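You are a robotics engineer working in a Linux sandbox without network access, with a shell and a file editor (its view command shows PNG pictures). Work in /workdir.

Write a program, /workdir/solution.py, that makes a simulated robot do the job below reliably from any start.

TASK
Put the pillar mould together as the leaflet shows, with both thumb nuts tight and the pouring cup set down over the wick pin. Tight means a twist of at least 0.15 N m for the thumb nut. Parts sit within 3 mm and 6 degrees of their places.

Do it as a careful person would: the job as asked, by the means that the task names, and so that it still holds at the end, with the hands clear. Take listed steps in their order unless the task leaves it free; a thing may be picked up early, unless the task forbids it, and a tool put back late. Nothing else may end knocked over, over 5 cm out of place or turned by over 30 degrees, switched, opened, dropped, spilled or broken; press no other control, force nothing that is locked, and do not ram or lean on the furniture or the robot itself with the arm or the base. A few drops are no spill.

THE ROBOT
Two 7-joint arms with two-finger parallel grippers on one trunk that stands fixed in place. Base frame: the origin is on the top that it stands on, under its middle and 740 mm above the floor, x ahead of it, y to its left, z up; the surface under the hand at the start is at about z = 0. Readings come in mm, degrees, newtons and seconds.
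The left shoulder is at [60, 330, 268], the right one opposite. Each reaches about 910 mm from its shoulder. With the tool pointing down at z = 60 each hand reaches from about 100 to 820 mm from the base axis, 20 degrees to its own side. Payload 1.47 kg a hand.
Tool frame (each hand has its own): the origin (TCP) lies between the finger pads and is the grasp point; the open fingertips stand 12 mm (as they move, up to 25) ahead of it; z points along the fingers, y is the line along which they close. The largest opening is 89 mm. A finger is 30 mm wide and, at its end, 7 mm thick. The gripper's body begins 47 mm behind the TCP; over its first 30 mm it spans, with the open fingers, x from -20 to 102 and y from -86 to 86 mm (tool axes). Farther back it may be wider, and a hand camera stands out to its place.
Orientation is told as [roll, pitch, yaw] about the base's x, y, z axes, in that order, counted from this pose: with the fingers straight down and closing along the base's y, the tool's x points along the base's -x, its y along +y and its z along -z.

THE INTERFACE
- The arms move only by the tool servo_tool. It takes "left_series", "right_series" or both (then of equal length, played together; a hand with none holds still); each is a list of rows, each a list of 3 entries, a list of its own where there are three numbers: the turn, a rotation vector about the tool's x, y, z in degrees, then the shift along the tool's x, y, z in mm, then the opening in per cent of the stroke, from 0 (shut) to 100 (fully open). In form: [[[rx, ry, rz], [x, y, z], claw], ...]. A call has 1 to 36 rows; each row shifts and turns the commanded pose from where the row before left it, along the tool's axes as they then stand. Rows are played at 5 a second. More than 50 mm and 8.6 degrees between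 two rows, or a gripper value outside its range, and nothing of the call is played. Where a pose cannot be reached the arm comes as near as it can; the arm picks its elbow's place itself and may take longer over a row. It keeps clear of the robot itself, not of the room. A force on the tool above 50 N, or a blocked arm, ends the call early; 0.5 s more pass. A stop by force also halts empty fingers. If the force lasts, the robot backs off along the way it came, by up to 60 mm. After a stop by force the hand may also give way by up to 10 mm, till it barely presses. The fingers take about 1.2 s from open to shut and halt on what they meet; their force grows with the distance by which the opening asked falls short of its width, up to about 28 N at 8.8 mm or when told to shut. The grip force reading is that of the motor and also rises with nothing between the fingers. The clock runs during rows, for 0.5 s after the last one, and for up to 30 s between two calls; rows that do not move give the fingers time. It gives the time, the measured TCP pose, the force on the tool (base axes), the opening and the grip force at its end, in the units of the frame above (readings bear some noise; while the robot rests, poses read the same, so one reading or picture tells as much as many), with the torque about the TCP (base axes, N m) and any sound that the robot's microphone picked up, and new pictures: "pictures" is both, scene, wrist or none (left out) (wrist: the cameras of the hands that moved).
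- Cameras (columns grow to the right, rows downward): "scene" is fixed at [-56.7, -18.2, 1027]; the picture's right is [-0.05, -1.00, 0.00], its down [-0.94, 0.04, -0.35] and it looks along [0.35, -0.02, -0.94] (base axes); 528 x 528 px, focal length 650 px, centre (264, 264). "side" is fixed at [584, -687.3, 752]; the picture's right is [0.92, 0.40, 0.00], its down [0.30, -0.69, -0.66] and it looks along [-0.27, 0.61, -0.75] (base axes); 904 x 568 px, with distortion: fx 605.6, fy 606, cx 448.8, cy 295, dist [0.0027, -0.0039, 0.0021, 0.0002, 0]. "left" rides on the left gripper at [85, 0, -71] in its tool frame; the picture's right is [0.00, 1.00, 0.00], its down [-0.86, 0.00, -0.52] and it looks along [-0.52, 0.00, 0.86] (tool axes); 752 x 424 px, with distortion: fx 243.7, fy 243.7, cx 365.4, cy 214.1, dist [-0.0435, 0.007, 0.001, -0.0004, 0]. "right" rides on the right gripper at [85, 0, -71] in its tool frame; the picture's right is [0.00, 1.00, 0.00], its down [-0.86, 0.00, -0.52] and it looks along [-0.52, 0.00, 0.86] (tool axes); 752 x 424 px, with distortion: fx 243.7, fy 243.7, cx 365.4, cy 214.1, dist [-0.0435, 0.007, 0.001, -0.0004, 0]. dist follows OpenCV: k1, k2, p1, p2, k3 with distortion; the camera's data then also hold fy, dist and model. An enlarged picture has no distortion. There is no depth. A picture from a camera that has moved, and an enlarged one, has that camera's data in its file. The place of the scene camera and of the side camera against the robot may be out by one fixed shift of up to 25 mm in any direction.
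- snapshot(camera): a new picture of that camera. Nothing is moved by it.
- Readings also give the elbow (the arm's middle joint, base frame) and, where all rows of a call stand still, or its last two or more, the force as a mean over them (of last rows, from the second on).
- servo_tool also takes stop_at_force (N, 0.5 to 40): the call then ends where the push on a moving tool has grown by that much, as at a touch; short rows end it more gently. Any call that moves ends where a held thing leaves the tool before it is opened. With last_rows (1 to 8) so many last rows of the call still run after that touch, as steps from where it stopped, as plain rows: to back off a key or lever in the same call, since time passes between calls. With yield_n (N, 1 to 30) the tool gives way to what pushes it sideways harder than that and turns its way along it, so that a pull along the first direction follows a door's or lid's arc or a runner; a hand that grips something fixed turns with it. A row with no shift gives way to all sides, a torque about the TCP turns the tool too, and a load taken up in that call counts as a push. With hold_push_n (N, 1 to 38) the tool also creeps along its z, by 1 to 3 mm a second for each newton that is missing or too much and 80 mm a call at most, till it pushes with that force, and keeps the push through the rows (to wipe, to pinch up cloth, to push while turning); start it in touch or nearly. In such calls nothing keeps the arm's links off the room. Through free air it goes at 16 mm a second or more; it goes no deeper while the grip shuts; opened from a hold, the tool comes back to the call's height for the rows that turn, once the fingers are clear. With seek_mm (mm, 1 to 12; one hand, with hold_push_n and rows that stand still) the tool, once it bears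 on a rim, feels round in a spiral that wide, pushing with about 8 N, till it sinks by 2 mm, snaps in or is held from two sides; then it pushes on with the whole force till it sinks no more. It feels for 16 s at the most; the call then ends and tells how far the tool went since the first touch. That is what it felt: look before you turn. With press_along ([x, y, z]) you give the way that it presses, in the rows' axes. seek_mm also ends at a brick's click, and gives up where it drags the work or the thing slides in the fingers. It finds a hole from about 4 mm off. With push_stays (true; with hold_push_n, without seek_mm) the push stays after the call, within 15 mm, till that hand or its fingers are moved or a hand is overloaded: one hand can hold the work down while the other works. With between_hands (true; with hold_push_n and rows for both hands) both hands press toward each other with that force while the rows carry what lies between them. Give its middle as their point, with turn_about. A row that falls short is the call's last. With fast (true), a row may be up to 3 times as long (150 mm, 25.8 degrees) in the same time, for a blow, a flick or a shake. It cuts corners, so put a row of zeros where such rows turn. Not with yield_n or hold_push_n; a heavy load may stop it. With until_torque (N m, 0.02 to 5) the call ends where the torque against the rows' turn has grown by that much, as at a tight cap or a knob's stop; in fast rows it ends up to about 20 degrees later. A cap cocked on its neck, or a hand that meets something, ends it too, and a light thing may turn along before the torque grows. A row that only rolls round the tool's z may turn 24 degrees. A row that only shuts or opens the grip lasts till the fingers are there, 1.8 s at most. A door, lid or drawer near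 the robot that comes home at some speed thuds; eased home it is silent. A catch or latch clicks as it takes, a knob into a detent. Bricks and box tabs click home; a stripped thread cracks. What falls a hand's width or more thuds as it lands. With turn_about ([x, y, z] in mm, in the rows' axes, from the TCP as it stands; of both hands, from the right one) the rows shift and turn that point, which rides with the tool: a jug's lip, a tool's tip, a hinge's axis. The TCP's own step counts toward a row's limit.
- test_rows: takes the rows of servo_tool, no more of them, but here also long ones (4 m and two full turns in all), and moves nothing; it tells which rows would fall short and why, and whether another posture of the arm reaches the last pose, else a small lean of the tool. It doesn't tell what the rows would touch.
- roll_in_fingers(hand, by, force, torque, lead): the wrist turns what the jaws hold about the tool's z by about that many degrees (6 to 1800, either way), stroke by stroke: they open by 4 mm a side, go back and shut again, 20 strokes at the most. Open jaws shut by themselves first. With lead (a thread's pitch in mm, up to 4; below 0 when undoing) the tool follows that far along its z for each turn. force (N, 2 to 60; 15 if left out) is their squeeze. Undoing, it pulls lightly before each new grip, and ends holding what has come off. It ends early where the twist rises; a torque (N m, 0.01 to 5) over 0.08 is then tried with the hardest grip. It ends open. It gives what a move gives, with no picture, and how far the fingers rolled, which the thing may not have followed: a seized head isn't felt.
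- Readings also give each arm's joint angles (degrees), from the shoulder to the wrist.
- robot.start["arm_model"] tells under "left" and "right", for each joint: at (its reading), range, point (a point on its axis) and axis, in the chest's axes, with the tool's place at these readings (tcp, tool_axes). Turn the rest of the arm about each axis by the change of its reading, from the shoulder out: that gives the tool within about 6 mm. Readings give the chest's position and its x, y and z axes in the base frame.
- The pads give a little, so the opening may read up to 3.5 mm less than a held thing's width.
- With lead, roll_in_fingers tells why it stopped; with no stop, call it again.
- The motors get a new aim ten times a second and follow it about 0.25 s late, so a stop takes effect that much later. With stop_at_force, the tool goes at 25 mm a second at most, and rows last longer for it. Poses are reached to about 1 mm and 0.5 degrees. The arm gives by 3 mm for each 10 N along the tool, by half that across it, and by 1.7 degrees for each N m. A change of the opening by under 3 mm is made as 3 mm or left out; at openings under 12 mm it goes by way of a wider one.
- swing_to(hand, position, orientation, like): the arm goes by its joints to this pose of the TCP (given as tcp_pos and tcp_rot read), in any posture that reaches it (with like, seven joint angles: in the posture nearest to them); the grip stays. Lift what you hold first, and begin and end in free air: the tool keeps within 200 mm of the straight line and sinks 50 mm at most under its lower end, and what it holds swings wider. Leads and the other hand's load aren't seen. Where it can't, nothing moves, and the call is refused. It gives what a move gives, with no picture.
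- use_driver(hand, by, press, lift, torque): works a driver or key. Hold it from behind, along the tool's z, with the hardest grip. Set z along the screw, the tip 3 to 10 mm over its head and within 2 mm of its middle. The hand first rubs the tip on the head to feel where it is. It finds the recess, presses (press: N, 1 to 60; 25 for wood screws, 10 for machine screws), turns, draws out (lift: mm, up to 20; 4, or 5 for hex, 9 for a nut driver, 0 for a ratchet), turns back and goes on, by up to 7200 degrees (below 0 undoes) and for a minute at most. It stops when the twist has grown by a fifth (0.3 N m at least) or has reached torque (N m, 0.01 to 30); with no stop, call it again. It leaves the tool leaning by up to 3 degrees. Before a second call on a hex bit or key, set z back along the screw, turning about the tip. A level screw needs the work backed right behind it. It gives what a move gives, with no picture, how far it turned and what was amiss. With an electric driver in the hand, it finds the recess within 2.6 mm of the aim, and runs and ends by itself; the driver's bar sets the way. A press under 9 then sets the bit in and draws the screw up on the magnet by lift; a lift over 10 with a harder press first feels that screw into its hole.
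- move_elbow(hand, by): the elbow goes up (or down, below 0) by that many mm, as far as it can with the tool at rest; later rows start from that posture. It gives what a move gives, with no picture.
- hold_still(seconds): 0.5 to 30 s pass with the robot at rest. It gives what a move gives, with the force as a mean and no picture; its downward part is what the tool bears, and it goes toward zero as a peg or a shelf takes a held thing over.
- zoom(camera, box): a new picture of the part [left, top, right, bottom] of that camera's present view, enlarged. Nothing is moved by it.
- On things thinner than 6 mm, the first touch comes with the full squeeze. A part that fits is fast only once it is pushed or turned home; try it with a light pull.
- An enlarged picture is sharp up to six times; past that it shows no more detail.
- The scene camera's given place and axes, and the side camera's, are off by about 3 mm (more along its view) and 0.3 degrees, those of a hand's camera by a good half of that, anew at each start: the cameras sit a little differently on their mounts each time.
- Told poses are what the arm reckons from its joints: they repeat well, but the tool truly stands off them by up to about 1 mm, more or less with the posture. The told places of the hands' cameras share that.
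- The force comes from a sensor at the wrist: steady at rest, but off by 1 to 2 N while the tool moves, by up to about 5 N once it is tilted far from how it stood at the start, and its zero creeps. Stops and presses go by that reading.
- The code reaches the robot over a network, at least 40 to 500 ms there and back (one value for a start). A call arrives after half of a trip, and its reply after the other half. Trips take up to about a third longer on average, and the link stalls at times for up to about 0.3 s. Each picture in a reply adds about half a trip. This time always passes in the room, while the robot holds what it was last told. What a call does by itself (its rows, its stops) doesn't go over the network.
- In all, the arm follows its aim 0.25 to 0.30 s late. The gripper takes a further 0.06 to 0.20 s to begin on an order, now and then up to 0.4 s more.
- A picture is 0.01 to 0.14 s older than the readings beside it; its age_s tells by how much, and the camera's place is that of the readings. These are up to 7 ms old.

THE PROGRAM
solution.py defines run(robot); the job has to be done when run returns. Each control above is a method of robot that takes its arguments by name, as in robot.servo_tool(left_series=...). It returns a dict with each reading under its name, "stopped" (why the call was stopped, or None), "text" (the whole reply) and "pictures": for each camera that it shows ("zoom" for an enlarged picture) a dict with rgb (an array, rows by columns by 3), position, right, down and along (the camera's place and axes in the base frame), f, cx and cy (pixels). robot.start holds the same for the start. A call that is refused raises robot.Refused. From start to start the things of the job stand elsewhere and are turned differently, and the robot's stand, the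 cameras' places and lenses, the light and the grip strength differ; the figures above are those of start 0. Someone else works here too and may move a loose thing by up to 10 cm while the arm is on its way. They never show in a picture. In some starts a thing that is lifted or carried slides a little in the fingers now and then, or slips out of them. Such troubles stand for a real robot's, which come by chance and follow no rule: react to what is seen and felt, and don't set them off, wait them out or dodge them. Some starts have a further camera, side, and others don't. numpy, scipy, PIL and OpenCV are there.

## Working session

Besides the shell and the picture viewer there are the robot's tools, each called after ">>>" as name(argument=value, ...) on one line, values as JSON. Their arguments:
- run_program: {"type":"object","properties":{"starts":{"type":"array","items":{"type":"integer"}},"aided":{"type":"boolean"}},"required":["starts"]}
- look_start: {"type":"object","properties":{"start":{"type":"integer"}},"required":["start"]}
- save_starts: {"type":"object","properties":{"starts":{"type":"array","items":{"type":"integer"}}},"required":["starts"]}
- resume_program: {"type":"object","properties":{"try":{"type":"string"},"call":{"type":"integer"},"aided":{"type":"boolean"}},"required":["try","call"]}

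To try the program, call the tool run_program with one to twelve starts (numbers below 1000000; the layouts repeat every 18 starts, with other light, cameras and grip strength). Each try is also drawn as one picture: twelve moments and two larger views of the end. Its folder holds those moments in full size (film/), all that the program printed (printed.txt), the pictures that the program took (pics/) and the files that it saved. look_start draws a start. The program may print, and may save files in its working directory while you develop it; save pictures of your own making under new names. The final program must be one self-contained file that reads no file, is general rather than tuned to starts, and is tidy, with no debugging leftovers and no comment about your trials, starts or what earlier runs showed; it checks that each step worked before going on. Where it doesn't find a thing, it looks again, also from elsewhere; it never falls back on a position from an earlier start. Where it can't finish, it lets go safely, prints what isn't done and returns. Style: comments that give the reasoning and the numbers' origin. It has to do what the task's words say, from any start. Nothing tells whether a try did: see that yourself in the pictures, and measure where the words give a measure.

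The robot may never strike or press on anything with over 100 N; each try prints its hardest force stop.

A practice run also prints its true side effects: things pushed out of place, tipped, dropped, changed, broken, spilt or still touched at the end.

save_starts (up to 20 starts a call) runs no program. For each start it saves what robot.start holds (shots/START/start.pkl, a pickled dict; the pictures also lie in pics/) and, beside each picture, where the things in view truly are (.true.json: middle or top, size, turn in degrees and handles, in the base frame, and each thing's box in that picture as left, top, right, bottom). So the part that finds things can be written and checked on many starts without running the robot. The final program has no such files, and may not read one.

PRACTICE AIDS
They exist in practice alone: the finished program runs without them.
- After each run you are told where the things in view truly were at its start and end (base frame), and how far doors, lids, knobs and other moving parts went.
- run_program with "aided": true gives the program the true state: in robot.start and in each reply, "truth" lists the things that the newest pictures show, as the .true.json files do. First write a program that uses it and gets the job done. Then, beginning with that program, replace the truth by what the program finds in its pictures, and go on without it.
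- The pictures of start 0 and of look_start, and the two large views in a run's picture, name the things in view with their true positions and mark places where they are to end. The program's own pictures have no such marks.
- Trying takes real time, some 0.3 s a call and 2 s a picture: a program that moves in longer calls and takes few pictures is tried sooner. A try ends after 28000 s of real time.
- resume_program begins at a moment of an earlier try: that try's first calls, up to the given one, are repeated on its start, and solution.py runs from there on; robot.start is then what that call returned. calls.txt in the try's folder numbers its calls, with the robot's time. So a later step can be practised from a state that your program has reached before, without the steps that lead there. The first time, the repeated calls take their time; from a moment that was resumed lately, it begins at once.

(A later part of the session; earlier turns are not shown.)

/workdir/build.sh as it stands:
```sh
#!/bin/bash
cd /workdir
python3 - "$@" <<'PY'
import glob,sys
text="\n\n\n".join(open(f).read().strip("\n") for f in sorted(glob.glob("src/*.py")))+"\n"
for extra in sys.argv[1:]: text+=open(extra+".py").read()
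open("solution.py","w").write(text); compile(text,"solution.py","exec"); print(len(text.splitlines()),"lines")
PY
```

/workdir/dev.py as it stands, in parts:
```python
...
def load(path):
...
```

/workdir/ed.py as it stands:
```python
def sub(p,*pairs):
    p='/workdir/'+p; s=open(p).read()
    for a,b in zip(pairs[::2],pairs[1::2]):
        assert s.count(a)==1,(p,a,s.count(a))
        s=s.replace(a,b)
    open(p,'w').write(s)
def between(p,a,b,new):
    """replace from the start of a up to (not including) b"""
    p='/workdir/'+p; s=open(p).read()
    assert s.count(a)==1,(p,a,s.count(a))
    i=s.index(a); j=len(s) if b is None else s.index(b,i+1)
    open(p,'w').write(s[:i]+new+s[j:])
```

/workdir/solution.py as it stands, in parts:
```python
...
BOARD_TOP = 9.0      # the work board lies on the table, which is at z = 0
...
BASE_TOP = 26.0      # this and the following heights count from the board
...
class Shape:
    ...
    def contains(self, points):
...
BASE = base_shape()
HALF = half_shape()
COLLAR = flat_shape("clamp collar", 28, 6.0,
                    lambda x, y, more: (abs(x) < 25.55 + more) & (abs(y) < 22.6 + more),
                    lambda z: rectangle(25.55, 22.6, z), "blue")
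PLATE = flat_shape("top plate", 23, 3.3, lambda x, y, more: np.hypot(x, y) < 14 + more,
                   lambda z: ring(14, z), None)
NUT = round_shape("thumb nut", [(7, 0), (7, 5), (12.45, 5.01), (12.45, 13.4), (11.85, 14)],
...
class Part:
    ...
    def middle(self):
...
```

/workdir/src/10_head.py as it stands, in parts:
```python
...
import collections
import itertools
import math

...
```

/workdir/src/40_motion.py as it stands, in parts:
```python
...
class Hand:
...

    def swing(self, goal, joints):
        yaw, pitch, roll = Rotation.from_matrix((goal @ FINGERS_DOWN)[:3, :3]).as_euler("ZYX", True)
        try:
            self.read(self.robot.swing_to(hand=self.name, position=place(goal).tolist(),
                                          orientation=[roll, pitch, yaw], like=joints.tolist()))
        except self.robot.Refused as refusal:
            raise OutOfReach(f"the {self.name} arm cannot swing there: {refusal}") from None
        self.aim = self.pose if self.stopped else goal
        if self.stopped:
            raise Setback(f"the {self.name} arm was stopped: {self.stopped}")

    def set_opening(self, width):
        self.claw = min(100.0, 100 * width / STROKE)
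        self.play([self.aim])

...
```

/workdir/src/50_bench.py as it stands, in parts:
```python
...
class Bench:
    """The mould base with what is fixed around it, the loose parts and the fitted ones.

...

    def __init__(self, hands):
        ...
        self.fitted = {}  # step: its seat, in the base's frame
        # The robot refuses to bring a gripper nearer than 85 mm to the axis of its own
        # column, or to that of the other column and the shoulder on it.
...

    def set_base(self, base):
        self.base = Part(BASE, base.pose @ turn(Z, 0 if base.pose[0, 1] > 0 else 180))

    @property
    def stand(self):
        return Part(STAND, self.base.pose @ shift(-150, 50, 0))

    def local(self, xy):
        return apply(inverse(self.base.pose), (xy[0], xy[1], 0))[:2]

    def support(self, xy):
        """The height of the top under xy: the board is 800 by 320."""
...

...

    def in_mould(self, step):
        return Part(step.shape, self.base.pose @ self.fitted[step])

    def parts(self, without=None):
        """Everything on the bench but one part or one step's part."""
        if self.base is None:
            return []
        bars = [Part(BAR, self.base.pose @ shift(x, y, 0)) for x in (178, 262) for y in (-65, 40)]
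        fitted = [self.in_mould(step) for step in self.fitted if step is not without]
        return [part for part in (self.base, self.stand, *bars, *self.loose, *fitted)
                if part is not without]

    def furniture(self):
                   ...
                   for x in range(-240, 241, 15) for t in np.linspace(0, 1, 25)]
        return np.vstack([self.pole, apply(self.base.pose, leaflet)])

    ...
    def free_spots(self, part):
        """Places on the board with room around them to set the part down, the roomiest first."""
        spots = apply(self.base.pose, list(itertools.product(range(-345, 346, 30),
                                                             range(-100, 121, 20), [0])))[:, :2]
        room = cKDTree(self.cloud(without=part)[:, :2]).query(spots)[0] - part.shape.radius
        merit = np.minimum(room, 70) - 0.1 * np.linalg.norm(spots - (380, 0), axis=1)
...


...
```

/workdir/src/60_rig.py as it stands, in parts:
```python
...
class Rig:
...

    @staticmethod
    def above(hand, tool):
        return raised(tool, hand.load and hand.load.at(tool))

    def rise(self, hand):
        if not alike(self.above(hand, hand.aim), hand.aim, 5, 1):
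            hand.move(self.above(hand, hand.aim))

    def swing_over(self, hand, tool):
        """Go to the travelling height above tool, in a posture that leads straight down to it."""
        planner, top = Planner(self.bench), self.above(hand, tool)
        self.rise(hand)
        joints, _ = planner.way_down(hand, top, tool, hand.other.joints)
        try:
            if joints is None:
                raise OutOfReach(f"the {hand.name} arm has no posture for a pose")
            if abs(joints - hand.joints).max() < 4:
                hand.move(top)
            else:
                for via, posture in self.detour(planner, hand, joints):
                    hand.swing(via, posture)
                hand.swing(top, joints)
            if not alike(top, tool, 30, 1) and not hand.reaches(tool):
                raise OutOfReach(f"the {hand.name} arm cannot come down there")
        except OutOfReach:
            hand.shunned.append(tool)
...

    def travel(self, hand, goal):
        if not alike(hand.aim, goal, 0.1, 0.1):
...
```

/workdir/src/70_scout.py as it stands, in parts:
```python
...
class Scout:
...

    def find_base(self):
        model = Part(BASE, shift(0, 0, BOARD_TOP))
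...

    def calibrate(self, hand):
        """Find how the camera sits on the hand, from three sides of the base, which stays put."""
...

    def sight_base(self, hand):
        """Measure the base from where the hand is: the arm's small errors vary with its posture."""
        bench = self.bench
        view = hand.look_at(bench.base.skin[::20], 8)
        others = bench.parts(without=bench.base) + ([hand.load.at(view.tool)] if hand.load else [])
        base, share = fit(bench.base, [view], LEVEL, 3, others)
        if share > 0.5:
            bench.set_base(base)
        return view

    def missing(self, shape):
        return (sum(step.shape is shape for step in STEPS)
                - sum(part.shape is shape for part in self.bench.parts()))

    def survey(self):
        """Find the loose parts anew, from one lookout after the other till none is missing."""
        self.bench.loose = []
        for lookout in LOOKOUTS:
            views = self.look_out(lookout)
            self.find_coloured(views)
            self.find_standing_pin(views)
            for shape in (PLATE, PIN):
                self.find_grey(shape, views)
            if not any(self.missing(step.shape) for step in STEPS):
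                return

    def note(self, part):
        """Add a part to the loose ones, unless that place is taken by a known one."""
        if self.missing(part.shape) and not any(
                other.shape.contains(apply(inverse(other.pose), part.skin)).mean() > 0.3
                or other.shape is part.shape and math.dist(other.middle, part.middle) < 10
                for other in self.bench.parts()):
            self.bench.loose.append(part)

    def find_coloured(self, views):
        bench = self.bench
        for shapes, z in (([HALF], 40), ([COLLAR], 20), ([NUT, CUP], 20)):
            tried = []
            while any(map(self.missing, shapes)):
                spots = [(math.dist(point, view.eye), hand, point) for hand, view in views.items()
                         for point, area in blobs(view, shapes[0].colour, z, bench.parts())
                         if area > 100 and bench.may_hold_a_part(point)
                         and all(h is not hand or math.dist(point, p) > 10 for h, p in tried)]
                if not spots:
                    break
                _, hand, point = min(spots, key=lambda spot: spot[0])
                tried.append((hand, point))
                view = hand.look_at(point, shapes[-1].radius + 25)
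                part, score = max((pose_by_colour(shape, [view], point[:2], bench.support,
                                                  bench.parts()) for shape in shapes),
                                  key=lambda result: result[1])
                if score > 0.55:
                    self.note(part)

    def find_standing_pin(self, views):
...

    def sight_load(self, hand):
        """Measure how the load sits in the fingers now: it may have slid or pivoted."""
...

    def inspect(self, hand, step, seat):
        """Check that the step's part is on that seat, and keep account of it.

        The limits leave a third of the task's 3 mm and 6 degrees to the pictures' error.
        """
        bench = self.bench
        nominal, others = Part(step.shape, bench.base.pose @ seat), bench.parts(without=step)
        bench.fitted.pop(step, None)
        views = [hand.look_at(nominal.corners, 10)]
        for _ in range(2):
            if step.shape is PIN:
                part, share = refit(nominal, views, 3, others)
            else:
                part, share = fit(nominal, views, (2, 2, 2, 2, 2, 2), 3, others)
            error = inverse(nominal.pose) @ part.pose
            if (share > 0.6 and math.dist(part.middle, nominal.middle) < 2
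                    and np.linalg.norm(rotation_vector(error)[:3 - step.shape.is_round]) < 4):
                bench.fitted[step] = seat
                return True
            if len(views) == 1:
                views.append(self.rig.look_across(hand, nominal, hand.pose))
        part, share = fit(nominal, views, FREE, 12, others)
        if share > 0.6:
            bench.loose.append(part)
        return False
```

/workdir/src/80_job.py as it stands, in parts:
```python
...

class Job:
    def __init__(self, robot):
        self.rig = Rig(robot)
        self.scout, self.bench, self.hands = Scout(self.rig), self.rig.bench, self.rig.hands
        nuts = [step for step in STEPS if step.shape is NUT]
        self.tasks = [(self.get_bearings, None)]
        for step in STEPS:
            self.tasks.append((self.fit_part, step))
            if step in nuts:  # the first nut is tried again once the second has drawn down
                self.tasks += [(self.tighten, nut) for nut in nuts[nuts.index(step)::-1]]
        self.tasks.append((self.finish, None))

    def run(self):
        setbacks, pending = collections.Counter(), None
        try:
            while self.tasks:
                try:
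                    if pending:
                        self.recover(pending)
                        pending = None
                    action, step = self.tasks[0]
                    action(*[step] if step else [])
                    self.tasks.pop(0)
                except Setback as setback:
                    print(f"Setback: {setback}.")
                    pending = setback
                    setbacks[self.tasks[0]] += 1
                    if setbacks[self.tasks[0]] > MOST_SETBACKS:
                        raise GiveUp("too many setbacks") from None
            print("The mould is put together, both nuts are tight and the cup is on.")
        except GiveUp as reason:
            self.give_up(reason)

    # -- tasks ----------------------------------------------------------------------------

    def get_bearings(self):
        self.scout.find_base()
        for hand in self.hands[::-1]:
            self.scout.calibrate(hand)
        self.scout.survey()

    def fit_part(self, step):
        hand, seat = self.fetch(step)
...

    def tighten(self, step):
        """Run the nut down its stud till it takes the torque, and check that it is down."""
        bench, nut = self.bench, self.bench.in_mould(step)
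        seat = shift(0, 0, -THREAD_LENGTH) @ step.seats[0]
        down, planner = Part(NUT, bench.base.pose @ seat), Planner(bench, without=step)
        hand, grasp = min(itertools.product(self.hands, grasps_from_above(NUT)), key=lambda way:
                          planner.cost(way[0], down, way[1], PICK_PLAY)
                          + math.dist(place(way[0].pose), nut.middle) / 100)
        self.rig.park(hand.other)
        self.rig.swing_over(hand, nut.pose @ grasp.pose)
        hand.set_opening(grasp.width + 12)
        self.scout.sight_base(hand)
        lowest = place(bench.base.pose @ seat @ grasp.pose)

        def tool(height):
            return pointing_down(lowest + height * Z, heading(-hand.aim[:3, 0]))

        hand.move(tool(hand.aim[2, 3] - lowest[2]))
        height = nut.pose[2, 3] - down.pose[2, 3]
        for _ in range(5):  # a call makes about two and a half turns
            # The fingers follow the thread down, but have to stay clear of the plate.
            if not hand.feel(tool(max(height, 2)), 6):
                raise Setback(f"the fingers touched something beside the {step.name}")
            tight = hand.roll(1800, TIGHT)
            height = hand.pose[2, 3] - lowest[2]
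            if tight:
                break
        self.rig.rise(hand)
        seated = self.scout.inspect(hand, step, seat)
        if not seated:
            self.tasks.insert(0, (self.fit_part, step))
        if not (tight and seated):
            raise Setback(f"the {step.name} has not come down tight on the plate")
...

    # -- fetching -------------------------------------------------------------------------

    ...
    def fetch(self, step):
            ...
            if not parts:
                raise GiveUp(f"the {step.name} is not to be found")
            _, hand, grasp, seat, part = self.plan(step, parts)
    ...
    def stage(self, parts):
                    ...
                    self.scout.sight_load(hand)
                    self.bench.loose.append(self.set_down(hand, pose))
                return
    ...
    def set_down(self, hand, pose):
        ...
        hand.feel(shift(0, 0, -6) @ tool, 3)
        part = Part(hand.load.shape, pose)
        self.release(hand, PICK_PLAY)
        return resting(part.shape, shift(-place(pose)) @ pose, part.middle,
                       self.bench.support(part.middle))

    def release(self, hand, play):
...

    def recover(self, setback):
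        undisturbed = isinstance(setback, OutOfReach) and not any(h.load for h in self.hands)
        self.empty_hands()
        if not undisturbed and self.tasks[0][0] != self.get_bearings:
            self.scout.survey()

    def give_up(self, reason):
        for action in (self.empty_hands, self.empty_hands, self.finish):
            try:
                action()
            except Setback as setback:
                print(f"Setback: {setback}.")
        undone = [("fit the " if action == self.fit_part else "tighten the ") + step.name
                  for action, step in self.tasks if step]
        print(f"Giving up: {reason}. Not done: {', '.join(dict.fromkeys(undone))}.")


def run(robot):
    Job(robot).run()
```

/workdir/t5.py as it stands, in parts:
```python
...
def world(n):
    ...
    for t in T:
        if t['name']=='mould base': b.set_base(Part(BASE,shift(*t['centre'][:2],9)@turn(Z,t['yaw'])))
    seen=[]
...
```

```bash
cd /workdir && cat > e.py <<'EOF'
from ed import *
# ---- motion
between('src/40_motion.py','    def swing(self, goal, joints):','    def set_opening',
'''    def swing(self, goal, joints):
        """Go to the posture by the joints; False if the robot finds no way there."""
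        yaw, pitch, roll = Rotation.from_matrix((goal @ FINGERS_DOWN)[:3, :3]).as_euler("ZYX", True)
        try:
            self.read(self.robot.swing_to(hand=self.name, position=place(goal).tolist(),
                                          orientation=[roll, pitch, yaw], like=joints.tolist()))
        except self.robot.Refused:
            return False
        self.aim = self.pose if self.stopped else goal
        if self.stopped:
            raise Setback(f"the {self.name} arm was stopped: {self.stopped}")
        return True

''')
# ---- rig
between('src/60_rig.py','            else:\n                for via, posture in self.detour','            if not alike(top, tool, 30, 1)',
'''            elif not self.swing_clear_of_things(planner, hand, top, joints):
                raise OutOfReach(f"the {hand.name} arm finds no way to a pose")
''')
between('src/60_rig.py','    @staticmethod\n    def detour','    def travel',
'''    @staticmethod
    def swing_clear_of_things(planner, hand, goal, joints):
        """Swing straight to the posture if that way is open, else through a pose high up."""
        if planner.swing_clear(hand, hand.joints, joints) and hand.swing(goal, joints):
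            return True
        vias = [(via, posture) for via in (hand.own(*LOOKOUTS[0]), hand.own(*PARKING))
                for posture in hand.arm.postures(via)]
        vias.sort(key=lambda via: -planner.swing_clear(hand, hand.joints, via[1])
                  - planner.swing_clear(hand, via[1], joints))
        return any(hand.swing(*via) and hand.swing(goal, joints) for via in vias[:3])

''')
# ---- bench
between('src/50_bench.py','    """The mould base with what is fixed','        # The robot refuses',
'''    """The mould base with what stands around it, the loose parts and the fitted ones.

    The base's frame has x along the board and y away from the robot. site is that frame as
    it was at first, with the base in the middle of the board and the leaflet behind it.
    """

    def __init__(self, hands):
        self.base = self.site = None
        self.props = []   # the pin's stand and the bars under the flat parts
        self.loose = []
        self.fitted = {}  # step: its seat, in the base's frame
''')
between('src/50_bench.py','    @property\n    def stand','    def support',
'''    def local(self, xy):
        return apply(inverse(self.site), (xy[0], xy[1], 0))[:2]

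''')
sub('src/50_bench.py',
'''0 if base.pose[0, 1] > 0 else 180))

''','''0 if base.pose[0, 1] > 0 else 180))
        if self.site is None:
            self.site = self.base.pose

''',
'''        bars = [Part(BAR, self.base.pose @ shift(x, y, 0)) for x in (178, 262) for y in (-65, 40)]
''','',
'(self.base, self.stand, *bars, *self.loose, *fitted)','(self.base, *self.props, *self.loose, *fitted)',
'apply(self.base.pose, leaflet)','apply(self.site, leaflet)',
'''        spots = apply(self.base.pose, list(itertools.product(range(-345, 346, 30),
                                                             range(-100, 121, 20), [0])))[:, :2]
''','''        grid = itertools.product(range(-345, 346, 30), range(-100, 121, 20), [0])
        spots = apply(self.site, list(grid))[:, :2]
''',
'''    def in_mould(self, step):
        return Part(step.shape, self.base.pose @ self.fitted[step])

''','''    def in_mould(self, step):
        return Part(step.shape, self.base.pose @ self.fitted[step])

    def tops_of_mould(self):
        """The heights at which a part that falls on the mould may come to lie."""
        return {BOARD_TOP + BASE_TOP, *(round(self.in_mould(step).corners[:, 2].max())
                                        for step in self.fitted if not step.shape.is_round)}

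''')
between('src/70_scout.py','    def find_base(self):','    def calibrate',
'''    @staticmethod
    def likely_places(model, views, area):
        """The best few (hand, guess) for a part that is known by its edges alone."""
        guesses = [(score, hand, guess) for hand, view in views.items()
                   for score, guess in poses_by_edges(model, view, area)]
        for _, hand, guess in sorted(guesses, key=lambda item: -item[0])[:5]:
            yield hand, guess

    def find_base(self):
        """Make sure that the base is where it was, or else find it."""
        bench, model = self.bench, Part(BASE, shift(0, 0, BOARD_TOP))
        for lookout in LOOKOUTS:
            views = self.look_out(lookout)
            for hand, guess in itertools.chain(
                    [(hand, bench.base) for hand in views if bench.base],
                    self.likely_places(model, views, (160, -350, 600, 350))):
                stack = [Part(step.shape, guess.pose @ seat) for step, seat in bench.fitted.items()]
                base, share = fit(guess, [hand.look_at(guess.corners, 20)], RESTING, 8, stack)
                if share > 0.5:
                    bench.set_base(resting(BASE, turn(Z, heading(base.pose[:3, 0])), base.middle,
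                                           BOARD_TOP))
                    return
        raise GiveUp("the mould base is not to be seen")

''')
between('src/70_scout.py','    def sight_base(self, hand):','    def missing',
'''    def sight_base(self, hand):
        """Measure the base from where the hand is: it may have been shifted, and the arm's
        small errors vary with its posture."""
        bench = self.bench
        view = hand.look_at(bench.base.skin[::20], 8)
        others = bench.parts(without=bench.base) + ([hand.load.at(view.tool)] if hand.load else [])
        base, share = fit(bench.base, [view], LEVEL, 3, others)
        if share < 0.8:
            base, share = max((base, share), fit(bench.base, [view], LEVEL, 12, others),
                              key=lambda result: result[1])
        if share < 0.5:
            raise Setback("the mould base is not where it was")
        bench.set_base(base)
        return view

''')
between('src/70_scout.py','    def survey(self):','    def sight_load',
'''    def survey(self):
        """Find the loose parts, from one lookout after the other till none is missing."""
        known, self.bench.loose = self.bench.loose, []
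        for lookout in LOOKOUTS:
            views = self.look_out(lookout)
            known = [part for part in known if not self.recognise(part, views)]
            self.find_stand(views)
            self.find_coloured(views)
            for shape in (PLATE, PIN):
                self.find_grey(shape, views)
            if not any(self.missing(step.shape) for step in STEPS):
                return

    def recognise(self, part, views):
        """Whether the part is seen to lie as it did; it is then noted."""
        for hand in sorted(views, key=lambda hand: math.dist(views[hand].eye, part.middle)):
            if self.missing(part.shape):
                found, share = refit(part, [hand.look_at(part.corners, 10)], 4, self.bench.parts())
                if share > (0.6 if part.shape is PIN else 0.75):
                    self.note(found)
                    return True
        return False

    def note(self, part):
        """Add a part to the loose ones, unless that place is taken by a known one."""
        bench = self.bench
        if not self.missing(part.shape) or any(
                other.shape.contains(apply(inverse(other.pose), part.skin)).mean() > 0.3
                or other.shape is part.shape and math.dist(other.middle, part.middle) < 10
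                for other in bench.parts()):
            return
        bench.loose.append(part)
        if part.shape in (COLLAR, PLATE) and not bench.fitted:  # these are laid out on two bars
            for x in (42, -42):
                bar = Part(BAR, at_height(levelled(part).pose @ shift(x, 0, 0), BOARD_TOP))
                if all(math.dist(bar.middle, prop.middle) > 10 for prop in bench.props):
                    bench.props.append(bar)

    def search_area(self):
        x, y = place(self.bench.site)[:2]
        return 60, y - 480, x + 240, y + 480

    def find_stand(self, views):
        """Find the wick pin's stand, and the pin in it, 3 mm above the board."""
        bench = self.bench
        if not self.missing(PIN):
            return
        model = Part(STAND, shift(0, 0, BOARD_TOP))
        for hand, guess in self.likely_places(model, views, self.search_area()):
            stand, share = fit(guess, [hand.look_at(guess.corners, 20)], LEVEL, 6)
            if share > 0.6:
                bench.props = [stand, *(prop for prop in bench.props if prop.shape is not STAND)]
                if self.recognise(Part(PIN, stand.pose @ shift(0, 0, 3)), views):
                    return

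    def find_coloured(self, views):
        bench = self.bench
        for shapes, z in (([HALF], 40), ([COLLAR], 20), ([NUT, CUP], 20)):
            tried = []
            while any(map(self.missing, shapes)):
                spots = [(math.dist(point, view.eye), hand, point) for hand, view in views.items()
                         for point, area in blobs(view, shapes[0].colour, z, bench.parts())
                         if area > 100 and bench.may_hold_a_part(point)
                         and all(h is not hand or math.dist(point, p) > 10 for h, p in tried)]
                if not spots:
                    break
                _, hand, point = min(spots, key=lambda spot: spot[0])
                tried.append((hand, point))
                self.make_out(shapes, hand.look_at(point, shapes[-1].radius + 25), point)

    def make_out(self, shapes, view, point):
        """Note the part that shows at point; it may also lie nearer, on top of the mould."""
        bench, results = self.bench, []
        places = [(point, bench.support)]
        for top in bench.tops_of_mould():
            nearer = view.on_level(view.project(point), top + point[2] - BOARD_TOP)[0]
            if np.all(abs(apply(inverse(bench.base.pose), nearer)[:2]) < BASE.high[:2] + 15):
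                places.append((nearer, lambda xy, top=top: top))
        for shape, (spot, support) in itertools.product(shapes, places):
            results.append(pose_by_colour(shape, [view], spot[:2], support, bench.parts()))
        part, score = max(results, key=lambda result: result[1])
        if score > 0.62:
            self.note(part)

    def find_grey(self, shape, views):
        """Plate and pin are as grey as the board, so they are known by their edges alone."""
        if not self.missing(shape):
            return
        model = resting(shape, shape.rests[-1], (0, 0), BOARD_TOP + 4 * (shape is PLATE))
        for hand, guess in self.likely_places(model, views, self.search_area()):
            if self.missing(shape):
                part, share = fit(guess, [hand.look_at(guess.corners, 20)], (10, 10, 6, 2, 2, 10),
                                  6, self.bench.parts())
                if share > 0.6:
                    self.note(part)

    def confirm(self, part, views, reach):
        """Refine a loose part's pose from close views."""
        others = self.bench.parts(without=part)
        found, share = refit(part, views, reach, others)
        # From afar these look much the same when turned over.
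        for axis in {HALF: (X, Y, Z), NUT: (Y,), CUP: (Y,)}.get(part.shape, ()):
            if share < 0.9:
                turned = Part(part.shape, found.pose @ about(part.shape.middle, turn(axis, 180)))
                turned, turned_share = refit(turned, views, 4, others)
                if turned_share > share + 0.05:
                    found, share = turned, turned_share
        if share < 0.6:
            self.bench.loose.remove(part)
            raise Setback(f"the {part.shape.name} is not where it was")
        part.pose = found.pose

''')
between('src/70_scout.py','    def inspect(',None,
'''    def inspect(self, hand, step, seat):
        """Check that the step's part is on that seat, and keep account of it.

        The limits leave a third of the task's 3 mm and 6 degrees to the pictures' error.
        """
        bench = self.bench
        bench.fitted[step] = seat
        self.sight_base(hand)
        guess, others = bench.in_mould(step), bench.parts(without=step)
        views = [hand.look_at(guess.corners, 10)]
        for attempt in range(3):
            if attempt == 1:
                views.append(self.rig.look_across(hand, guess, hand.pose))
            if attempt == 2:
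                part, share = fit(guess, views, FREE, 12, others)
            elif step.shape is PIN:
                part, share = refit(guess, views, 3, others)
            else:
                part, share = fit(guess, views, (2, 2, 2, 2, 2, 2), 3, others)
            if step.shape is NUT:  # it may sit anywhere on its thread
                top = step.seats[0][2, 3]
                bench.fitted[step] = at_height(seat, np.clip(part.pose[2, 3] - BOARD_TOP,
                                                             top - THREAD_LENGTH, top))
            nominal = bench.in_mould(step)
            error = rotation_vector(inverse(nominal.pose) @ part.pose)[:3 - step.shape.is_round]
            if (share > 0.6 and math.dist(part.middle, nominal.middle) < 2
                    and np.linalg.norm(error) < 4):
                return True
        del bench.fitted[step]
        if share > 0.6:
            self.note(part)
        return False
''')
between('src/80_job.py','class Job:','    def fit_part',
'''class Job:
    def __init__(self, robot):
        self.robot, self.rig = robot, Rig(robot)
        self.scout, self.bench, self.hands = Scout(self.rig), self.rig.bench, self.rig.hands
        self.calibrated = False
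        self.tight = set()  # of steps

    def tasks(self):
        """What is left to do, in the leaflet's order: (words, action, its arguments)."""
        tasks = [] if self.calibrated else [("find the parts", self.get_bearings)]
        for step in STEPS:
            if step not in self.bench.fitted:
                tasks.append((f"fit the {step.name}", self.fit_part, step))
            if step.shape is NUT and step not in self.tight:
                tasks.append((f"tighten the {step.name}", self.tighten, step))
        return tasks

    def run(self):
        try:
            self.work()
            print("The mould is put together, both nuts are tight and the cup is on.")
        except GiveUp as reason:
            print(f"Giving up: {reason}. Not done: {', '.join(task[0] for task in self.tasks())}.")
        self.withdraw()

    def work(self):
        setbacks, pending = collections.Counter(), None
        while self.tasks():
            words, action, *arguments = self.tasks()[0]
            try:
                if pending:
                    self.recover(pending)
                    pending = None
                else:
                    action(*arguments)
            except (Setback, self.robot.Refused) as setback:
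                print(f"Setback while trying to {words}: {setback}.")
                pending = setback
                setbacks[words] += 1
                if setbacks[words] > MOST_SETBACKS:
                    raise GiveUp("too many setbacks") from None

    # -- tasks ----------------------------------------------------------------------------

    def get_bearings(self):
        self.scout.find_base()
        for hand in self.hands[::-1]:
            self.scout.calibrate(hand)
        self.bench.site, self.calibrated = self.bench.base.pose, True
        self.scout.survey()

''')
between('src/80_job.py','    def tighten(self, step):','    # -- fetching',
'''    def tighten(self, step):
        """Run the nut down its stud till it takes the torque, and check that it is down."""
        bench, seat = self.bench, shift(0, 0, -THREAD_LENGTH) @ step.seats[0]
        down, planner = Part(NUT, bench.base.pose @ seat), Planner(bench, without=step)
        hand, grasp = min(itertools.product(self.hands, grasps_from_above(NUT)), key=lambda way:
                          planner.cost(way[0], down, way[1], PICK_PLAY)
                          + math.dist(place(way[0].pose), down.middle) / 100)
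        self.rig.park(hand.other)
        self.rig.swing_over(hand, down.pose @ grasp.pose)
        hand.set_opening(grasp.width + 12)
        height = bench.fitted[step][2, 3] - seat[2, 3]
        for _ in range(5):  # a call makes about two and a half turns
            self.scout.sight_base(hand)  # the strokes may walk the mould over the board
            lowest = place(bench.base.pose @ seat @ grasp.pose)
            # The fingers follow the thread down, but have to stay clear of the plate.
            tool = pointing_down(lowest + max(height, 2) * Z, heading(-hand.aim[:3, 0]))
            hand.move(at_height(tool, hand.aim[2, 3]))
            if not hand.feel(tool, 6):
                raise Setback(f"the fingers touched something beside the {step.name}")
            tight = hand.roll(1800, TIGHT)
            height = hand.pose[2, 3] - lowest[2]
            if tight:
                break
        self.rig.rise(hand)
        if not (self.scout.inspect(hand, step, seat) and tight
                and bench.fitted[step][2, 3] < seat[2, 3] + 2):
            raise Setback(f"the {step.name} has not come down tight on the plate")
        if step.name.startswith("second"):  # it has drawn the plate down: try the first again
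            self.tight.clear()
        self.tight.add(step)

''')
sub('src/80_job.py','raise GiveUp(f"the {step.name} is not to be found")','raise Setback(f"the {step.name} is not to be found")')
between('src/80_job.py','    def recover(self, setback):','def run(robot)',
'''    def recover(self, setback):
        undisturbed = isinstance(setback, OutOfReach) and not any(h.load for h in self.hands)
        self.empty_hands()
        if self.calibrated and not undisturbed:
            self.scout.find_base()
            self.scout.survey()
            self.review()

    def review(self):
        """Look at the top of the stack: a part may have been knocked off, or have landed there."""
        fitted = self.bench.fitted
        done = [step for step in STEPS if step in fitted]
        checks = [(step, fitted[step]) for step in done
                  if step.shape is done[-1].shape and not step.shape.is_round]
        for step in [step for step in STEPS if step not in fitted][:1]:
            if self.scout.missing(step.shape):
                checks += [(step, seat) for seat in self.free_seats(step)[:2]]
        if checks:
            hand = min(self.hands, key=lambda hand: -hand.side * self.bench.base.middle[1])
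            self.rig.park(hand.other)
            self.rig.look_across(hand, self.bench.base, hand.pose)
            for step, seat in checks:
                if fitted.get(step, seat) is seat:
                    self.scout.inspect(hand, step, seat)

    def withdraw(self):
        """Leave with the hands empty and clear, whatever has happened."""
        for action in (self.empty_hands, self.empty_hands,
                       *(functools.partial(self.rig.park, hand) for hand in self.hands)):
            try:
                action()
            except (Setback, self.robot.Refused) as setback:
                print(f"Setback while withdrawing: {setback}.")


''')
sub('src/10_head.py','import itertools\n','import functools\nimport itertools\n')
EOF
python3 e.py && ./build.sh dbg && python3 -m pyflakes solution.py 2>&1 | head
```

```text
2124 lines
python3.13: No module named pyflakes
```

```bash
cd /workdir && cat > e.py <<'EOF'
from ed import *
sub('src/70_scout.py',
'''    def sight_base(self, hand):
''','''    def sight_base(self, hand, *on_it):
''',
'''        others = bench.parts(without=bench.base) + ([hand.load.at(view.tool)] if hand.load else [])
''','''        held = [hand.load.at(view.tool)] if hand.load else []
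        others = [*bench.parts(without=bench.base), *held, *on_it]
''',
'''        bench.fitted[step] = seat
        self.sight_base(hand)
        guess, others = bench.in_mould(step), bench.parts(without=step)
''','''        bench.fitted.pop(step, None)
        self.sight_base(hand, Part(step.shape, bench.base.pose @ seat))
        guess, others = Part(step.shape, bench.base.pose @ seat), bench.parts()
''',
'''                bench.fitted[step] = at_height(seat, np.clip(part.pose[2, 3] - BOARD_TOP,
                                                             top - THREAD_LENGTH, top))
            nominal = bench.in_mould(step)
''','''                seat = at_height(seat, np.clip(part.pose[2, 3] - BOARD_TOP,
                                               top - THREAD_LENGTH, top))
            nominal = Part(step.shape, bench.base.pose @ seat)
''',
'''                return True
        del bench.fitted[step]
''','''                bench.fitted[step] = seat
                return True
''')
sub('src/80_job.py',
'self.bench.loose.append(self.set_down(hand, pose))','self.set_down(hand, pose)',
'''        part = Part(hand.load.shape, pose)
        self.release(hand, PICK_PLAY)
        return resting(part.shape, shift(-place(pose)) @ pose, part.middle,
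                       self.bench.support(part.middle))
''','''        self.bench.loose.append(Part(hand.load.shape, pose))
        self.release(hand, PICK_PLAY)
''')
sub('t5.py',"b.set_base(Part(BASE,shift(*t['centre'][:2],9)@turn(Z,t['yaw'])))","b.set_base(Part(BASE,shift(*t['centre'][:2],9)@turn(Z,t['yaw']))); b.props=[Part(STAND,b.site@shift(-150,50,0))]")
EOF
python3 e.py && ./build.sh dbg
```

```text
2123 lines
```

>>> run_program(starts=[1,4])

```text
start 1: the program ran to its end; ended at 751 s after 651 calls; force stops 0; side effects: none; picture: runs/014_start1/film.png
truly, at the start (base frame, mm): wick pin middle [413.0, 180.0, 75.0], turned -90.0 degrees; mould half middle [223.0, -45.0, 49.0], turned -137.0 degrees; mould half middle [224.0, 248.0, 49.0], turned 103.0 degrees; clamp collar middle [298.0, -190.0, 21.0], turned -90.0 degrees; top plate middle [403.0, -190.0, 21.0], turned -90.0 degrees; pouring cup middle [349.0, 339.0, 25.0], turned -142.0 degrees; thumb nut middle [495.0, -86.0, 16.0], turned -179.0 degrees; thumb nut middle [540.0, -253.0, 12.0], turned 96.0 degrees; mould base middle [363.0, 30.0, 70.0], turned -90.0 degrees; pillar mould leaflet middle [649.0, 34.0, 133.0], turned -90.0 degrees; grey work board middle [373.0, 30.0, 17.0], turned -90.0 degrees
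truly, at the end (base frame, mm): wick pin middle [363.0, 32.0, 75.0], turned -90.0 degrees; mould half middle [375.0, 30.0, 67.0], turned -90.0 degrees; mould half middle [351.0, 30.0, 67.0], turned 90.0 degrees; clamp collar middle [363.0, 30.0, 71.0], turned -90.0 degrees; top plate middle [358.0, -15.0, 98.0], turned 1.0 degrees; pouring cup middle [349.0, 339.0, 25.0], turned -142.0 degrees; thumb nut middle [495.0, -86.0, 16.0], turned -179.0 degrees; thumb nut middle [540.0, -253.0, 12.0], turned 97.0 degrees
Setback while trying to fit the top plate: the top plate is not on its seat.
Setback while trying to fit the top plate: the top plate is not to be found.
Setback while trying to fit the top plate: the top plate is not to be found.
Setback while trying to fit the top plate: the top plate is not to be found.
Setback while trying to fit the top plate: the top plate is not to be found.
Setback while trying to fit the top plate: no hand gets at the top plate.
Setback while trying to fit the top plate: the top plate is not to be found.
Setback while trying to fit the top plate: the top plate is not to be found.
Setback while trying to fit the top plate: the top plate is not to be found.
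Giving up: too many setbacks. Not done: fit the top plate, fit the first thumb nut, tighten the first thumb nut, fit the second thumb nut, tighten the second thumb nut, fit the pouring cup.
cpu 90 pictures 344 calls 651

start 4: the program ran to its end; ended at 1019 s after 489 calls; force stops 0; side effects: none; picture: runs/014_start4/film.png
truly, at the start (base frame, mm): wick pin middle [413.0, 230.0, 75.0], turned -90.0 degrees; mould half middle [239.0, -8.0, 49.0], turned 100.0 degrees; mould half middle [159.0, 262.0, 11.0], turned 56.0 degrees; clamp collar middle [298.0, -140.0, 21.0], turned -90.0 degrees; top plate middle [403.0, -140.0, 21.0], turned -90.0 degrees; pouring cup middle [401.0, 361.0, 25.0], turned 139.0 degrees; thumb nut middle [452.0, 187.0, 16.0], turned 151.0 degrees; thumb nut middle [460.0, -192.0, 16.0], turned -136.0 degrees; pillar mould leaflet middle [646.0, 83.0, 133.0], turned -92.0 degrees; mould base middle [363.0, 80.0, 70.0], turned -90.0 degrees; grey work board middle [373.0, 80.0, 17.0], turned -90.0 degrees
truly, at the end (base frame, mm): wick pin middle [363.0, 80.0, 75.0], turned -120.0 degrees; mould half middle [374.0, 80.0, 67.0], turned -90.0 degrees; mould half middle [351.0, 80.0, 67.0], turned 90.0 degrees; clamp collar middle [363.0, 80.0, 71.0], turned -90.0 degrees; top plate middle [363.0, 80.0, 111.0], turned -90.0 degrees; pouring cup middle [363.0, 80.0, 124.0], turned 78.0 degrees; thumb nut middle [363.0, 136.0, 122.0], turned -109.0 degrees; thumb nut middle [363.0, 24.0, 122.0], turned -7.0 degrees
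The mould is put together, both nuts are tight and the cup is on.
cpu 33 pictures 110 calls 465
```

```bash
cd /workdir && ./L 14_1 | awk '/confirm<pick top plate/{f=1} f' | grep -vE "home_in|test_rows every|by_colour" | head -42 | cut -c1-260
```

```text
   fit48 confirm<pick top plate (402.93,-189.94,21.43) yaw 89.86 tilt 0.19 share 0.98 moved (0.3,-0.1,0.1) (-0.0,0.2,-0.0)
#194 t267 feel<pick R (402.8,-190.1,62.6) (0.1,0.0,89.9) F(0.2,0.5,0.6) Tz0.0 w64.4 stop=4
   fit49 confirm<pick top plate (402.91,-190.11,21.30) yaw 89.82 tilt 0.23 share 0.87 moved (-0.0,-0.2,-0.1) (0.2,0.1,-0.0)
#197 t269 move<pick R (402.9,-190.1,62.9) (0.1,-0.1,89.9) F(0.3,0.4,0.7) Tz0.01 w64.4
#198 t271 feel<pick R (402.9,-190.7,41.5) (0.1,0.0,89.9) F(0.0,0.4,0.7) Tz0.01 w64.4 stop=4
#199 t273 set_opening<pick R (403.0,-190.7,41.7) (0.1,-0.1,89.9) F(-0.2,0.3,0.9) Tz0.01 w45.9
#200 t275 feel<pick R (402.9,-190.7,71.6) (0.1,-0.1,89.9) F(0.1,0.3,-0.1) Tz0.0 w45.9 stop=15
#201 t276 move<rise R (402.9,-190.8,192.8) (0.2,0.0,89.9) F(0.2,0.4,-0.2) Tz0.01 w45.9
   fit50 sight_base<inspect mould base (362.73,30.22,69.50) yaw -90.16 tilt 0.03 share 0.79 moved (-0.1,0.1,-0.0) (-0.0,0.0,-0.1)
   fit51 sight_base<inspect mould base (362.73,30.22,69.50) yaw -90.16 tilt 0.03 share 0.79 moved (-0.1,0.1,-0.0) (-0.0,0.0,-0.1)
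   fit52 inspect<fit_part top plate (362.38,30.46,110.15) yaw -89.87 tilt 0.87 share 0.36 moved (-0.4,0.2,-0.8) (0.7,-0.5,0.3)
   fit53 inspect<fit_part top plate (362.77,30.66,110.65) yaw -89.65 tilt 3.61 share 0.41 moved (0.0,0.4,-0.3) (-1.0,-3.5,0.5)
   fit54 inspect<fit_part top plate (362.78,29.75,104.49) yaw -83.40 tilt 12.83 share 0.44 moved (0.0,-0.5,-6.5) (-12.4,-3.3,7.0)
Setback while trying to fit the top plate: the top plate is not on its seat.
   fit55 find_base<recover mould base (363.21,30.31,69.29) yaw -90.15 tilt 0.06 share 0.85 moved (0.5,0.1,-0.2) (-0.1,-0.0,0.0)
   fit56 recognise<survey thumb nut (539.78,-253.30,10.10) yaw 95.57 tilt 54.10 share 0.89 moved (0.2,-0.3,-0.3) (0.1,-0.3,-0.1)
   fit57 recognise<survey thumb nut (494.89,-86.97,17.36) yaw 0.03 tilt 0.20 share 0.90 moved (0.1,-0.5,0.7) (0.2,-0.1,0.0)
   fit58 recognise<survey pouring cup (348.97,339.02,24.95) yaw -0.00 tilt 0.12 share 1.00 moved (0.4,0.1,0.3) (-0.1,-0.0,-0.0)
   fit59 find_grey<survey top plate (291.35,-83.60,19.99) yaw -0.43 tilt 1.44 share 0.36 moved (1.4,0.6,3.0) (0.8,1.2,-0.4)
   fit60 find_grey<survey top plate (329.28,-30.16,18.32) yaw 89.83 tilt 0.89 share 0.36 moved (-4.7,-0.0,1.3) (0.0,0.9,7.8)
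   fit61 find_grey<survey top plate (130.00,415.84,17.00) yaw 154.00 tilt 0.00 share 0.00 moved (-0.0,0.0,0.0) (0.0,0.0,0.0)
   fit62 find_grey<survey top plate (328.35,22.92,18.30) yaw -179.69 tilt 0.05 share 0.32 moved (4.4,5.1,1.3) (-0.1,0.0,6.3)
   fit63 find_grey<survey top plate (365.03,-4.04,15.61) yaw 140.28 tilt 0.59 share 0.45 moved (-1.0,4.1,-1.4) (-0.6,0.0,-1.7)
   fit64 find_grey<survey top plate (338.12,43.19,16.94) yaw 99.22 tilt 0.02 share 0.15 moved (-1.9,-0.6,-0.1) (-0.0,-0.0,-0.8)
   fit65 find_grey<survey top plate (110.00,-396.16,17.00) yaw 70.00 tilt 0.00 share 0.00 moved (0.0,0.0,0.0) (0.0,0.0,0.0)
   fit66 find_grey<survey top plate (366.00,23.84,17.00) yaw 82.00 tilt 0.00 share 0.00 moved (0.0,-0.0,0.0) (0.0,0.0,0.0)
   fit67 find_grey<survey top plate (200.00,-72.16,17.00) yaw 64.00 tilt 0.00 share 0.00 moved (0.0,0.0,0.0) (0.0,0.0,-0.0)
   fit68 find_grey<survey top plate (414.00,181.84,17.00) yaw 88.00 tilt 0.00 share 0.00 moved (0.0,0.0,0.0) (0.0,0.0,-0.0)
   fit69 find_grey<survey top plate (594.13,-102.44,16.53) yaw 90.00 tilt 6.35 share 0.57 moved (4.1,-0.3,-0.5) (-0.3,-6.3,0.0)
   fit70 find_grey<survey top plate (390.00,39.84,17.00) yaw 90.00 tilt 0.00 share 0.00 moved (0.0,0.0,0.0) (0.0,0.0,0.0)
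   fit71 find_grey<survey top plate (548.31,-99.72,16.76) yaw 88.58 tilt 1.54 share 0.42 moved (0.3,0.4,-0.2) (1.1,-1.1,0.6)
   fit72 find_grey<survey top plate (595.29,-118.04,18.12) yaw 94.89 tilt 4.00 share 0.43 moved (1.3,0.1,1.1) (1.5,-3.7,-1.2)
   fit73 find_grey<survey top plate (349.09,-23.15,16.57) yaw 2.50 tilt 0.21 share 0.35 moved (-2.9,-1.0,-0.4) (0.2,-0.1,0.5)
   fit74 sight_base<inspect mould base (362.70,29.94,69.50) yaw -90.11 tilt 0.00 share 0.77 moved (-0.5,-0.4,-0.0) (-0.0,0.0,0.0)
   fit75 sight_base<inspect mould base (362.70,29.94,69.50) yaw -90.11 tilt 0.00 share 0.77 moved (-0.5,-0.4,-0.0) (-0.0,0.0,0.0)
   fit76 inspect<review clamp collar (362.44,30.53,72.12) yaw 89.45 tilt 2.93 share 0.72 moved (-0.3,0.6,1.1) (-2.9,-0.5,-0.4)
   fit77 sight_base<inspect mould base (362.66,29.88,69.50) yaw -90.15 tilt 0.00 share 0.84 moved (-0.0,-0.1,-0.0) (-0.0,0.0,-0.0)
   fit78 inspect<review top plate (362.79,30.77,111.59) yaw -90.31 tilt 0.81 share 0.21 moved (0.1,0.9,0.6) (0.7,-0.4,-0.2)
   fit79 inspect<review top plate (363.65,30.60,112.56) yaw -90.86 tilt 2.90 share 0.27 moved (1.0,0.7,1.6) (0.0,-2.9,-0.7)
   fit80 inspect<review top plate (362.07,32.65,104.18) yaw -87.58 tilt 3.09 share 0.35 moved (-0.6,2.8,-6.8) (3.0,0.6,2.6)
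   fit81 sight_base<inspect mould base (362.81,30.13,69.50) yaw -90.05 tilt 0.00 share 0.88 moved (0.1,0.2,-0.0) (0.0,0.0,0.1)
   fit82 inspect<review top plate (363.81,31.97,114.58) yaw 90.02 tilt 0.19 share 0.42 moved (1.0,1.8,3.6) (-0.0,0.2,0.1)
```

View /workdir/runs/014_start1/film.png

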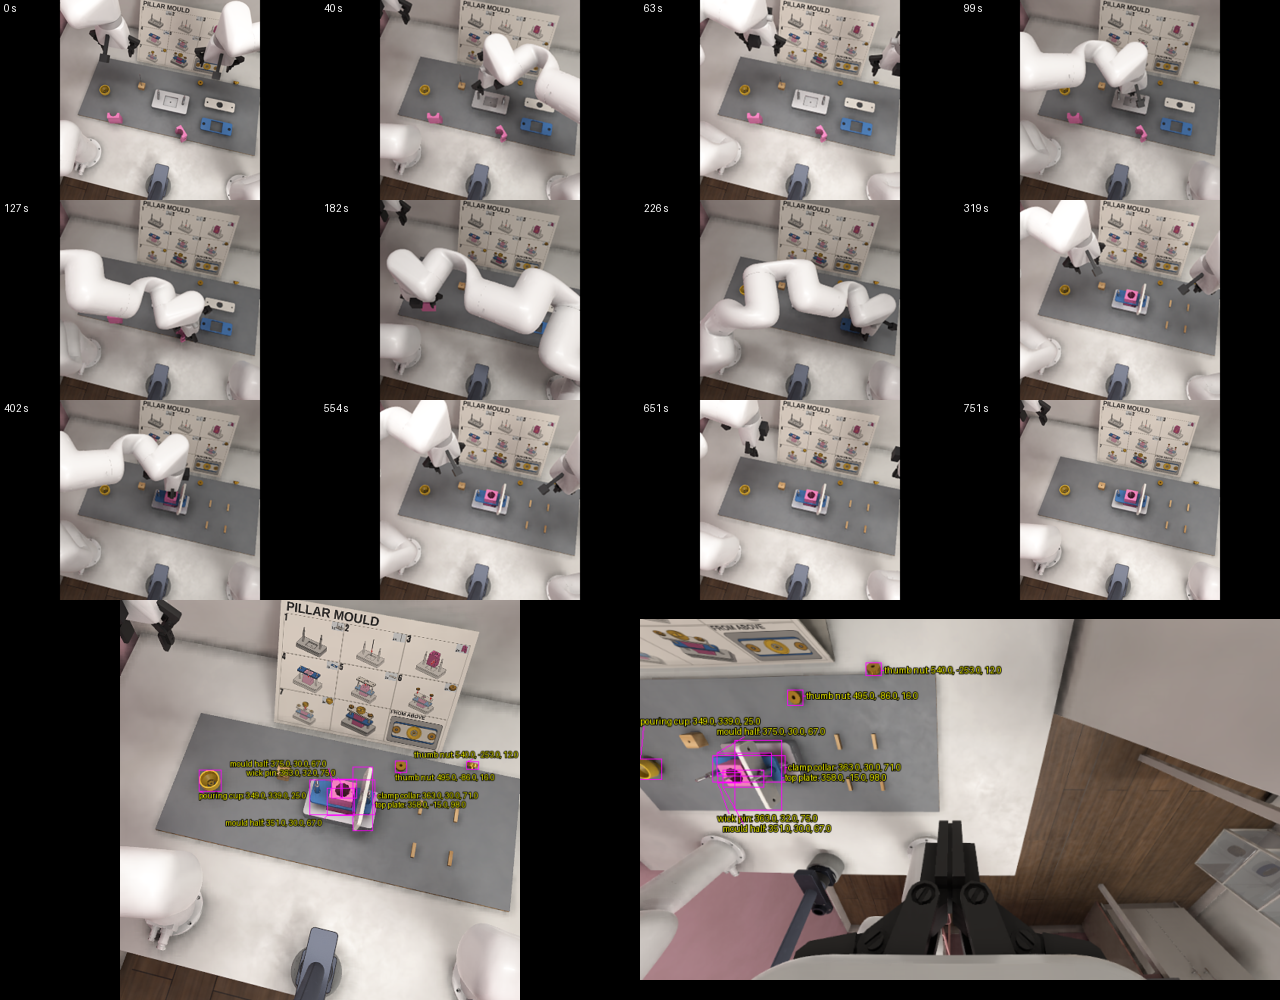

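```bash
cd /workdir && grep -A5 "^#201 " runs/014_start1/log.txt | cut -c1-330; grep -A3 -E "^#(229|304) " runs/013_start1/log.txt | cut -c1-330; grep -B3 "slipped" runs/011_start1/log.txt | cut -c1-330; cat runs/014_start1/calls.txt | sed -n '200,204p' | cut -c1-200; cat runs/014_start1/printed.txt | head -3
```

```text
#201 t276 move<rise R (402.9,-190.8,192.8) (0.2,0.0,89.9) F(0.2,0.4,-0.2) Tz0.01 w45.9
#202 t279 swing<swing_clear_of_things R (379.8,-11.3,195.3) (0.0,-0.1,-125.1) F(-0.5,1.0,0.6) Tz0.0 w16.8 q[37, -1, 8, 124, 0, 57, -10] STOP stopped (right hand): the held thing left the tool; the commanded pose is now the measured one ['stopped (right hand): the held thing left the tool; the commanded pose is now the measured o
   fit50 sight_base<inspect mould base (362.73,30.22,69.50) yaw -90.16 tilt 0.03 share 0.79 moved (-0.1,0.1,-0.0) (-0.0,0.0,-0.1)
   fit51 sight_base<inspect mould base (362.73,30.22,69.50) yaw -90.16 tilt 0.03 share 0.79 moved (-0.1,0.1,-0.0) (-0.0,0.0,-0.1)
   fit52 inspect<fit_part top plate (362.38,30.46,110.15) yaw -89.87 tilt 0.87 share 0.36 moved (-0.4,0.2,-0.8) (0.7,-0.5,0.3)
#206 t284 swing<swing_clear_of_things R (362.9,29.8,195.0) (-0.1,-0.2,-59.7) F(0.1,0.2,0.7) Tz0.01 w0.0 q[38, 2, 12, 120, -1, 58, -70]
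#229 t318 move<rise R (494.1,-86.1,197.0) (-0.1,0.0,-59.9) F(-0.1,0.5,-0.1) Tz0.0 w25.7
#230 t320 swing<swing_over R (472.6,-71.4,198.9) (0.1,0.0,-90.5) F(-0.3,0.9,1.0) Tz0.0 w0.0 q[30, 5, 2, 116, 0, 59, -57] STOP stopped (right hand): the held thing left the tool; the commanded pose is now the measured one ['heard: thud', 'stopped (right hand): the held thing left the tool; the commanded pose is now the measured o
Setback: the thumb nut has slipped out of the fingers.
#233 t326 swing<swing_over R (400.2,-220.4,330.8) (-0.2,-0.1,-179.9) F(-0.1,0.3,0.5) Tz0.0 w0.0 q[18, -24, 0, 123, 0, 81, 18]
--
#304 t579 move<rise R (544.3,-252.9,208.3) (0.0,-7.3,-179.9) F(0.2,1.1,0.5) Tz0.02 w25.7
#305 t581 swing<swing_over R (514.4,-196.7,196.2) (0.0,6.0,-149.5) F(-0.2,1.4,0.5) Tz-0.03 w0.0 q[9, -1, 7, 125, 2, 50, -16] STOP stopped (right hand): the held thing left the tool; the commanded pose is now the measured one ['heard: thud', 'stopped (right hand): the held thing left the tool; the commanded pose is now the measur
Setback: the thumb nut has slipped out of the fingers.
#308 t586 swing<swing_over R (400.6,-219.6,330.1) (-0.1,0.0,179.8) F(0.1,1.3,0.8) Tz-0.01 w0.0 q[17, -24, 1, 123, 0, 80, 18]
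#126 t174 set_opening<pick R (218.1,246.5,89.3) (0.1,0.1,-167.1) F(-0.1,-0.2,2.9) Tz-0.01 w45.9
#127 t176 feel<pick R (217.9,246.7,118.8) (0.1,0.0,-167.1) F(0.1,0.5,-0.3) Tz-0.01 w45.9 stop=15
#128 t177 move<rise R (217.2,246.6,247.4) (0.0,-0.1,-167.1) F(-0.1,0.6,0.0) Tz0.0 w5.3 STOP stopped in row 4 (right hand): the held thing left the tool; the commanded pose is now the measured one ['heard: thud']
Setback: the mould half has slipped out of the fingers.
200 274.6 s servo_tool
201 276.0 s servo_tool
202 279.1 s swing_to
203 281.2 s hold_still
204 281.3 s zoom
Setback while trying to fit the top plate: the top plate is not on its seat.
Setback while trying to fit the top plate: the top plate is not to be found.
Setback while trying to fit the top plate: the top plate is not to be found.
```

```bash
cd /workdir && cat > t9.py <<'EOF'
from vt import *
F=Fits('14_1')
wide=[i for i,V in enumerate(F.V) if V[2] is not None and 'dist' in V[0] and np.any(V[0]['dist'])]
print([(i,F.V[i][1][0],F.V[i][5],tuple(place(F.V[i][2]).round().astype(int).tolist())) for i in wide[:16]])
ims=[]
for i in wide[4:12]:
    v=F.view(i); c=v.project(np.array([363,0,60.])); x,y=c.astype(int)
    im=np.pad(np.clip(v.rgb,0,255).astype(np.uint8),((200,200),(200,200),(0,0)))[y+200-75:y+200+75,x+200-100:x+200+100]; ims.append(im)
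tile(ims[2:8],cols=3,h=300)
EOF
python3 t9.py; python3 -c "import cv2;print(cv2.__version__, hasattr(cv2,'createLineSegmentDetector'))"
```

```text
[(2, 'r', 5, (400, -220, 330)), (3, 'l', 7, (400, 220, 330)), (11, 'r', 32, (400, -220, 330)), (12, 'l', 34, (400, 220, 330)), (59, 'r', 213, (400, -220, 330)), (60, 'l', 215, (400, 219, 330)), (62, 'r', 217, (400, -220, 330)), (63, 'l', 218, (400, 219, 330)), (72, 'r', 230, (430, -261, 300)), (73, 'l', 232, (430, 259, 300)), (79, 'r', 241, (360, -200, 300)), (80, 'l', 243, (360, 200, 300)), (95, 'r', 269, (400, -221, 330)), (96, 'l', 271, (400, 220, 330)), (98, 'r', 273, (400, -221, 330)), (99, 'l', 274, (400, 220, 330))]
4.12.0 True
```

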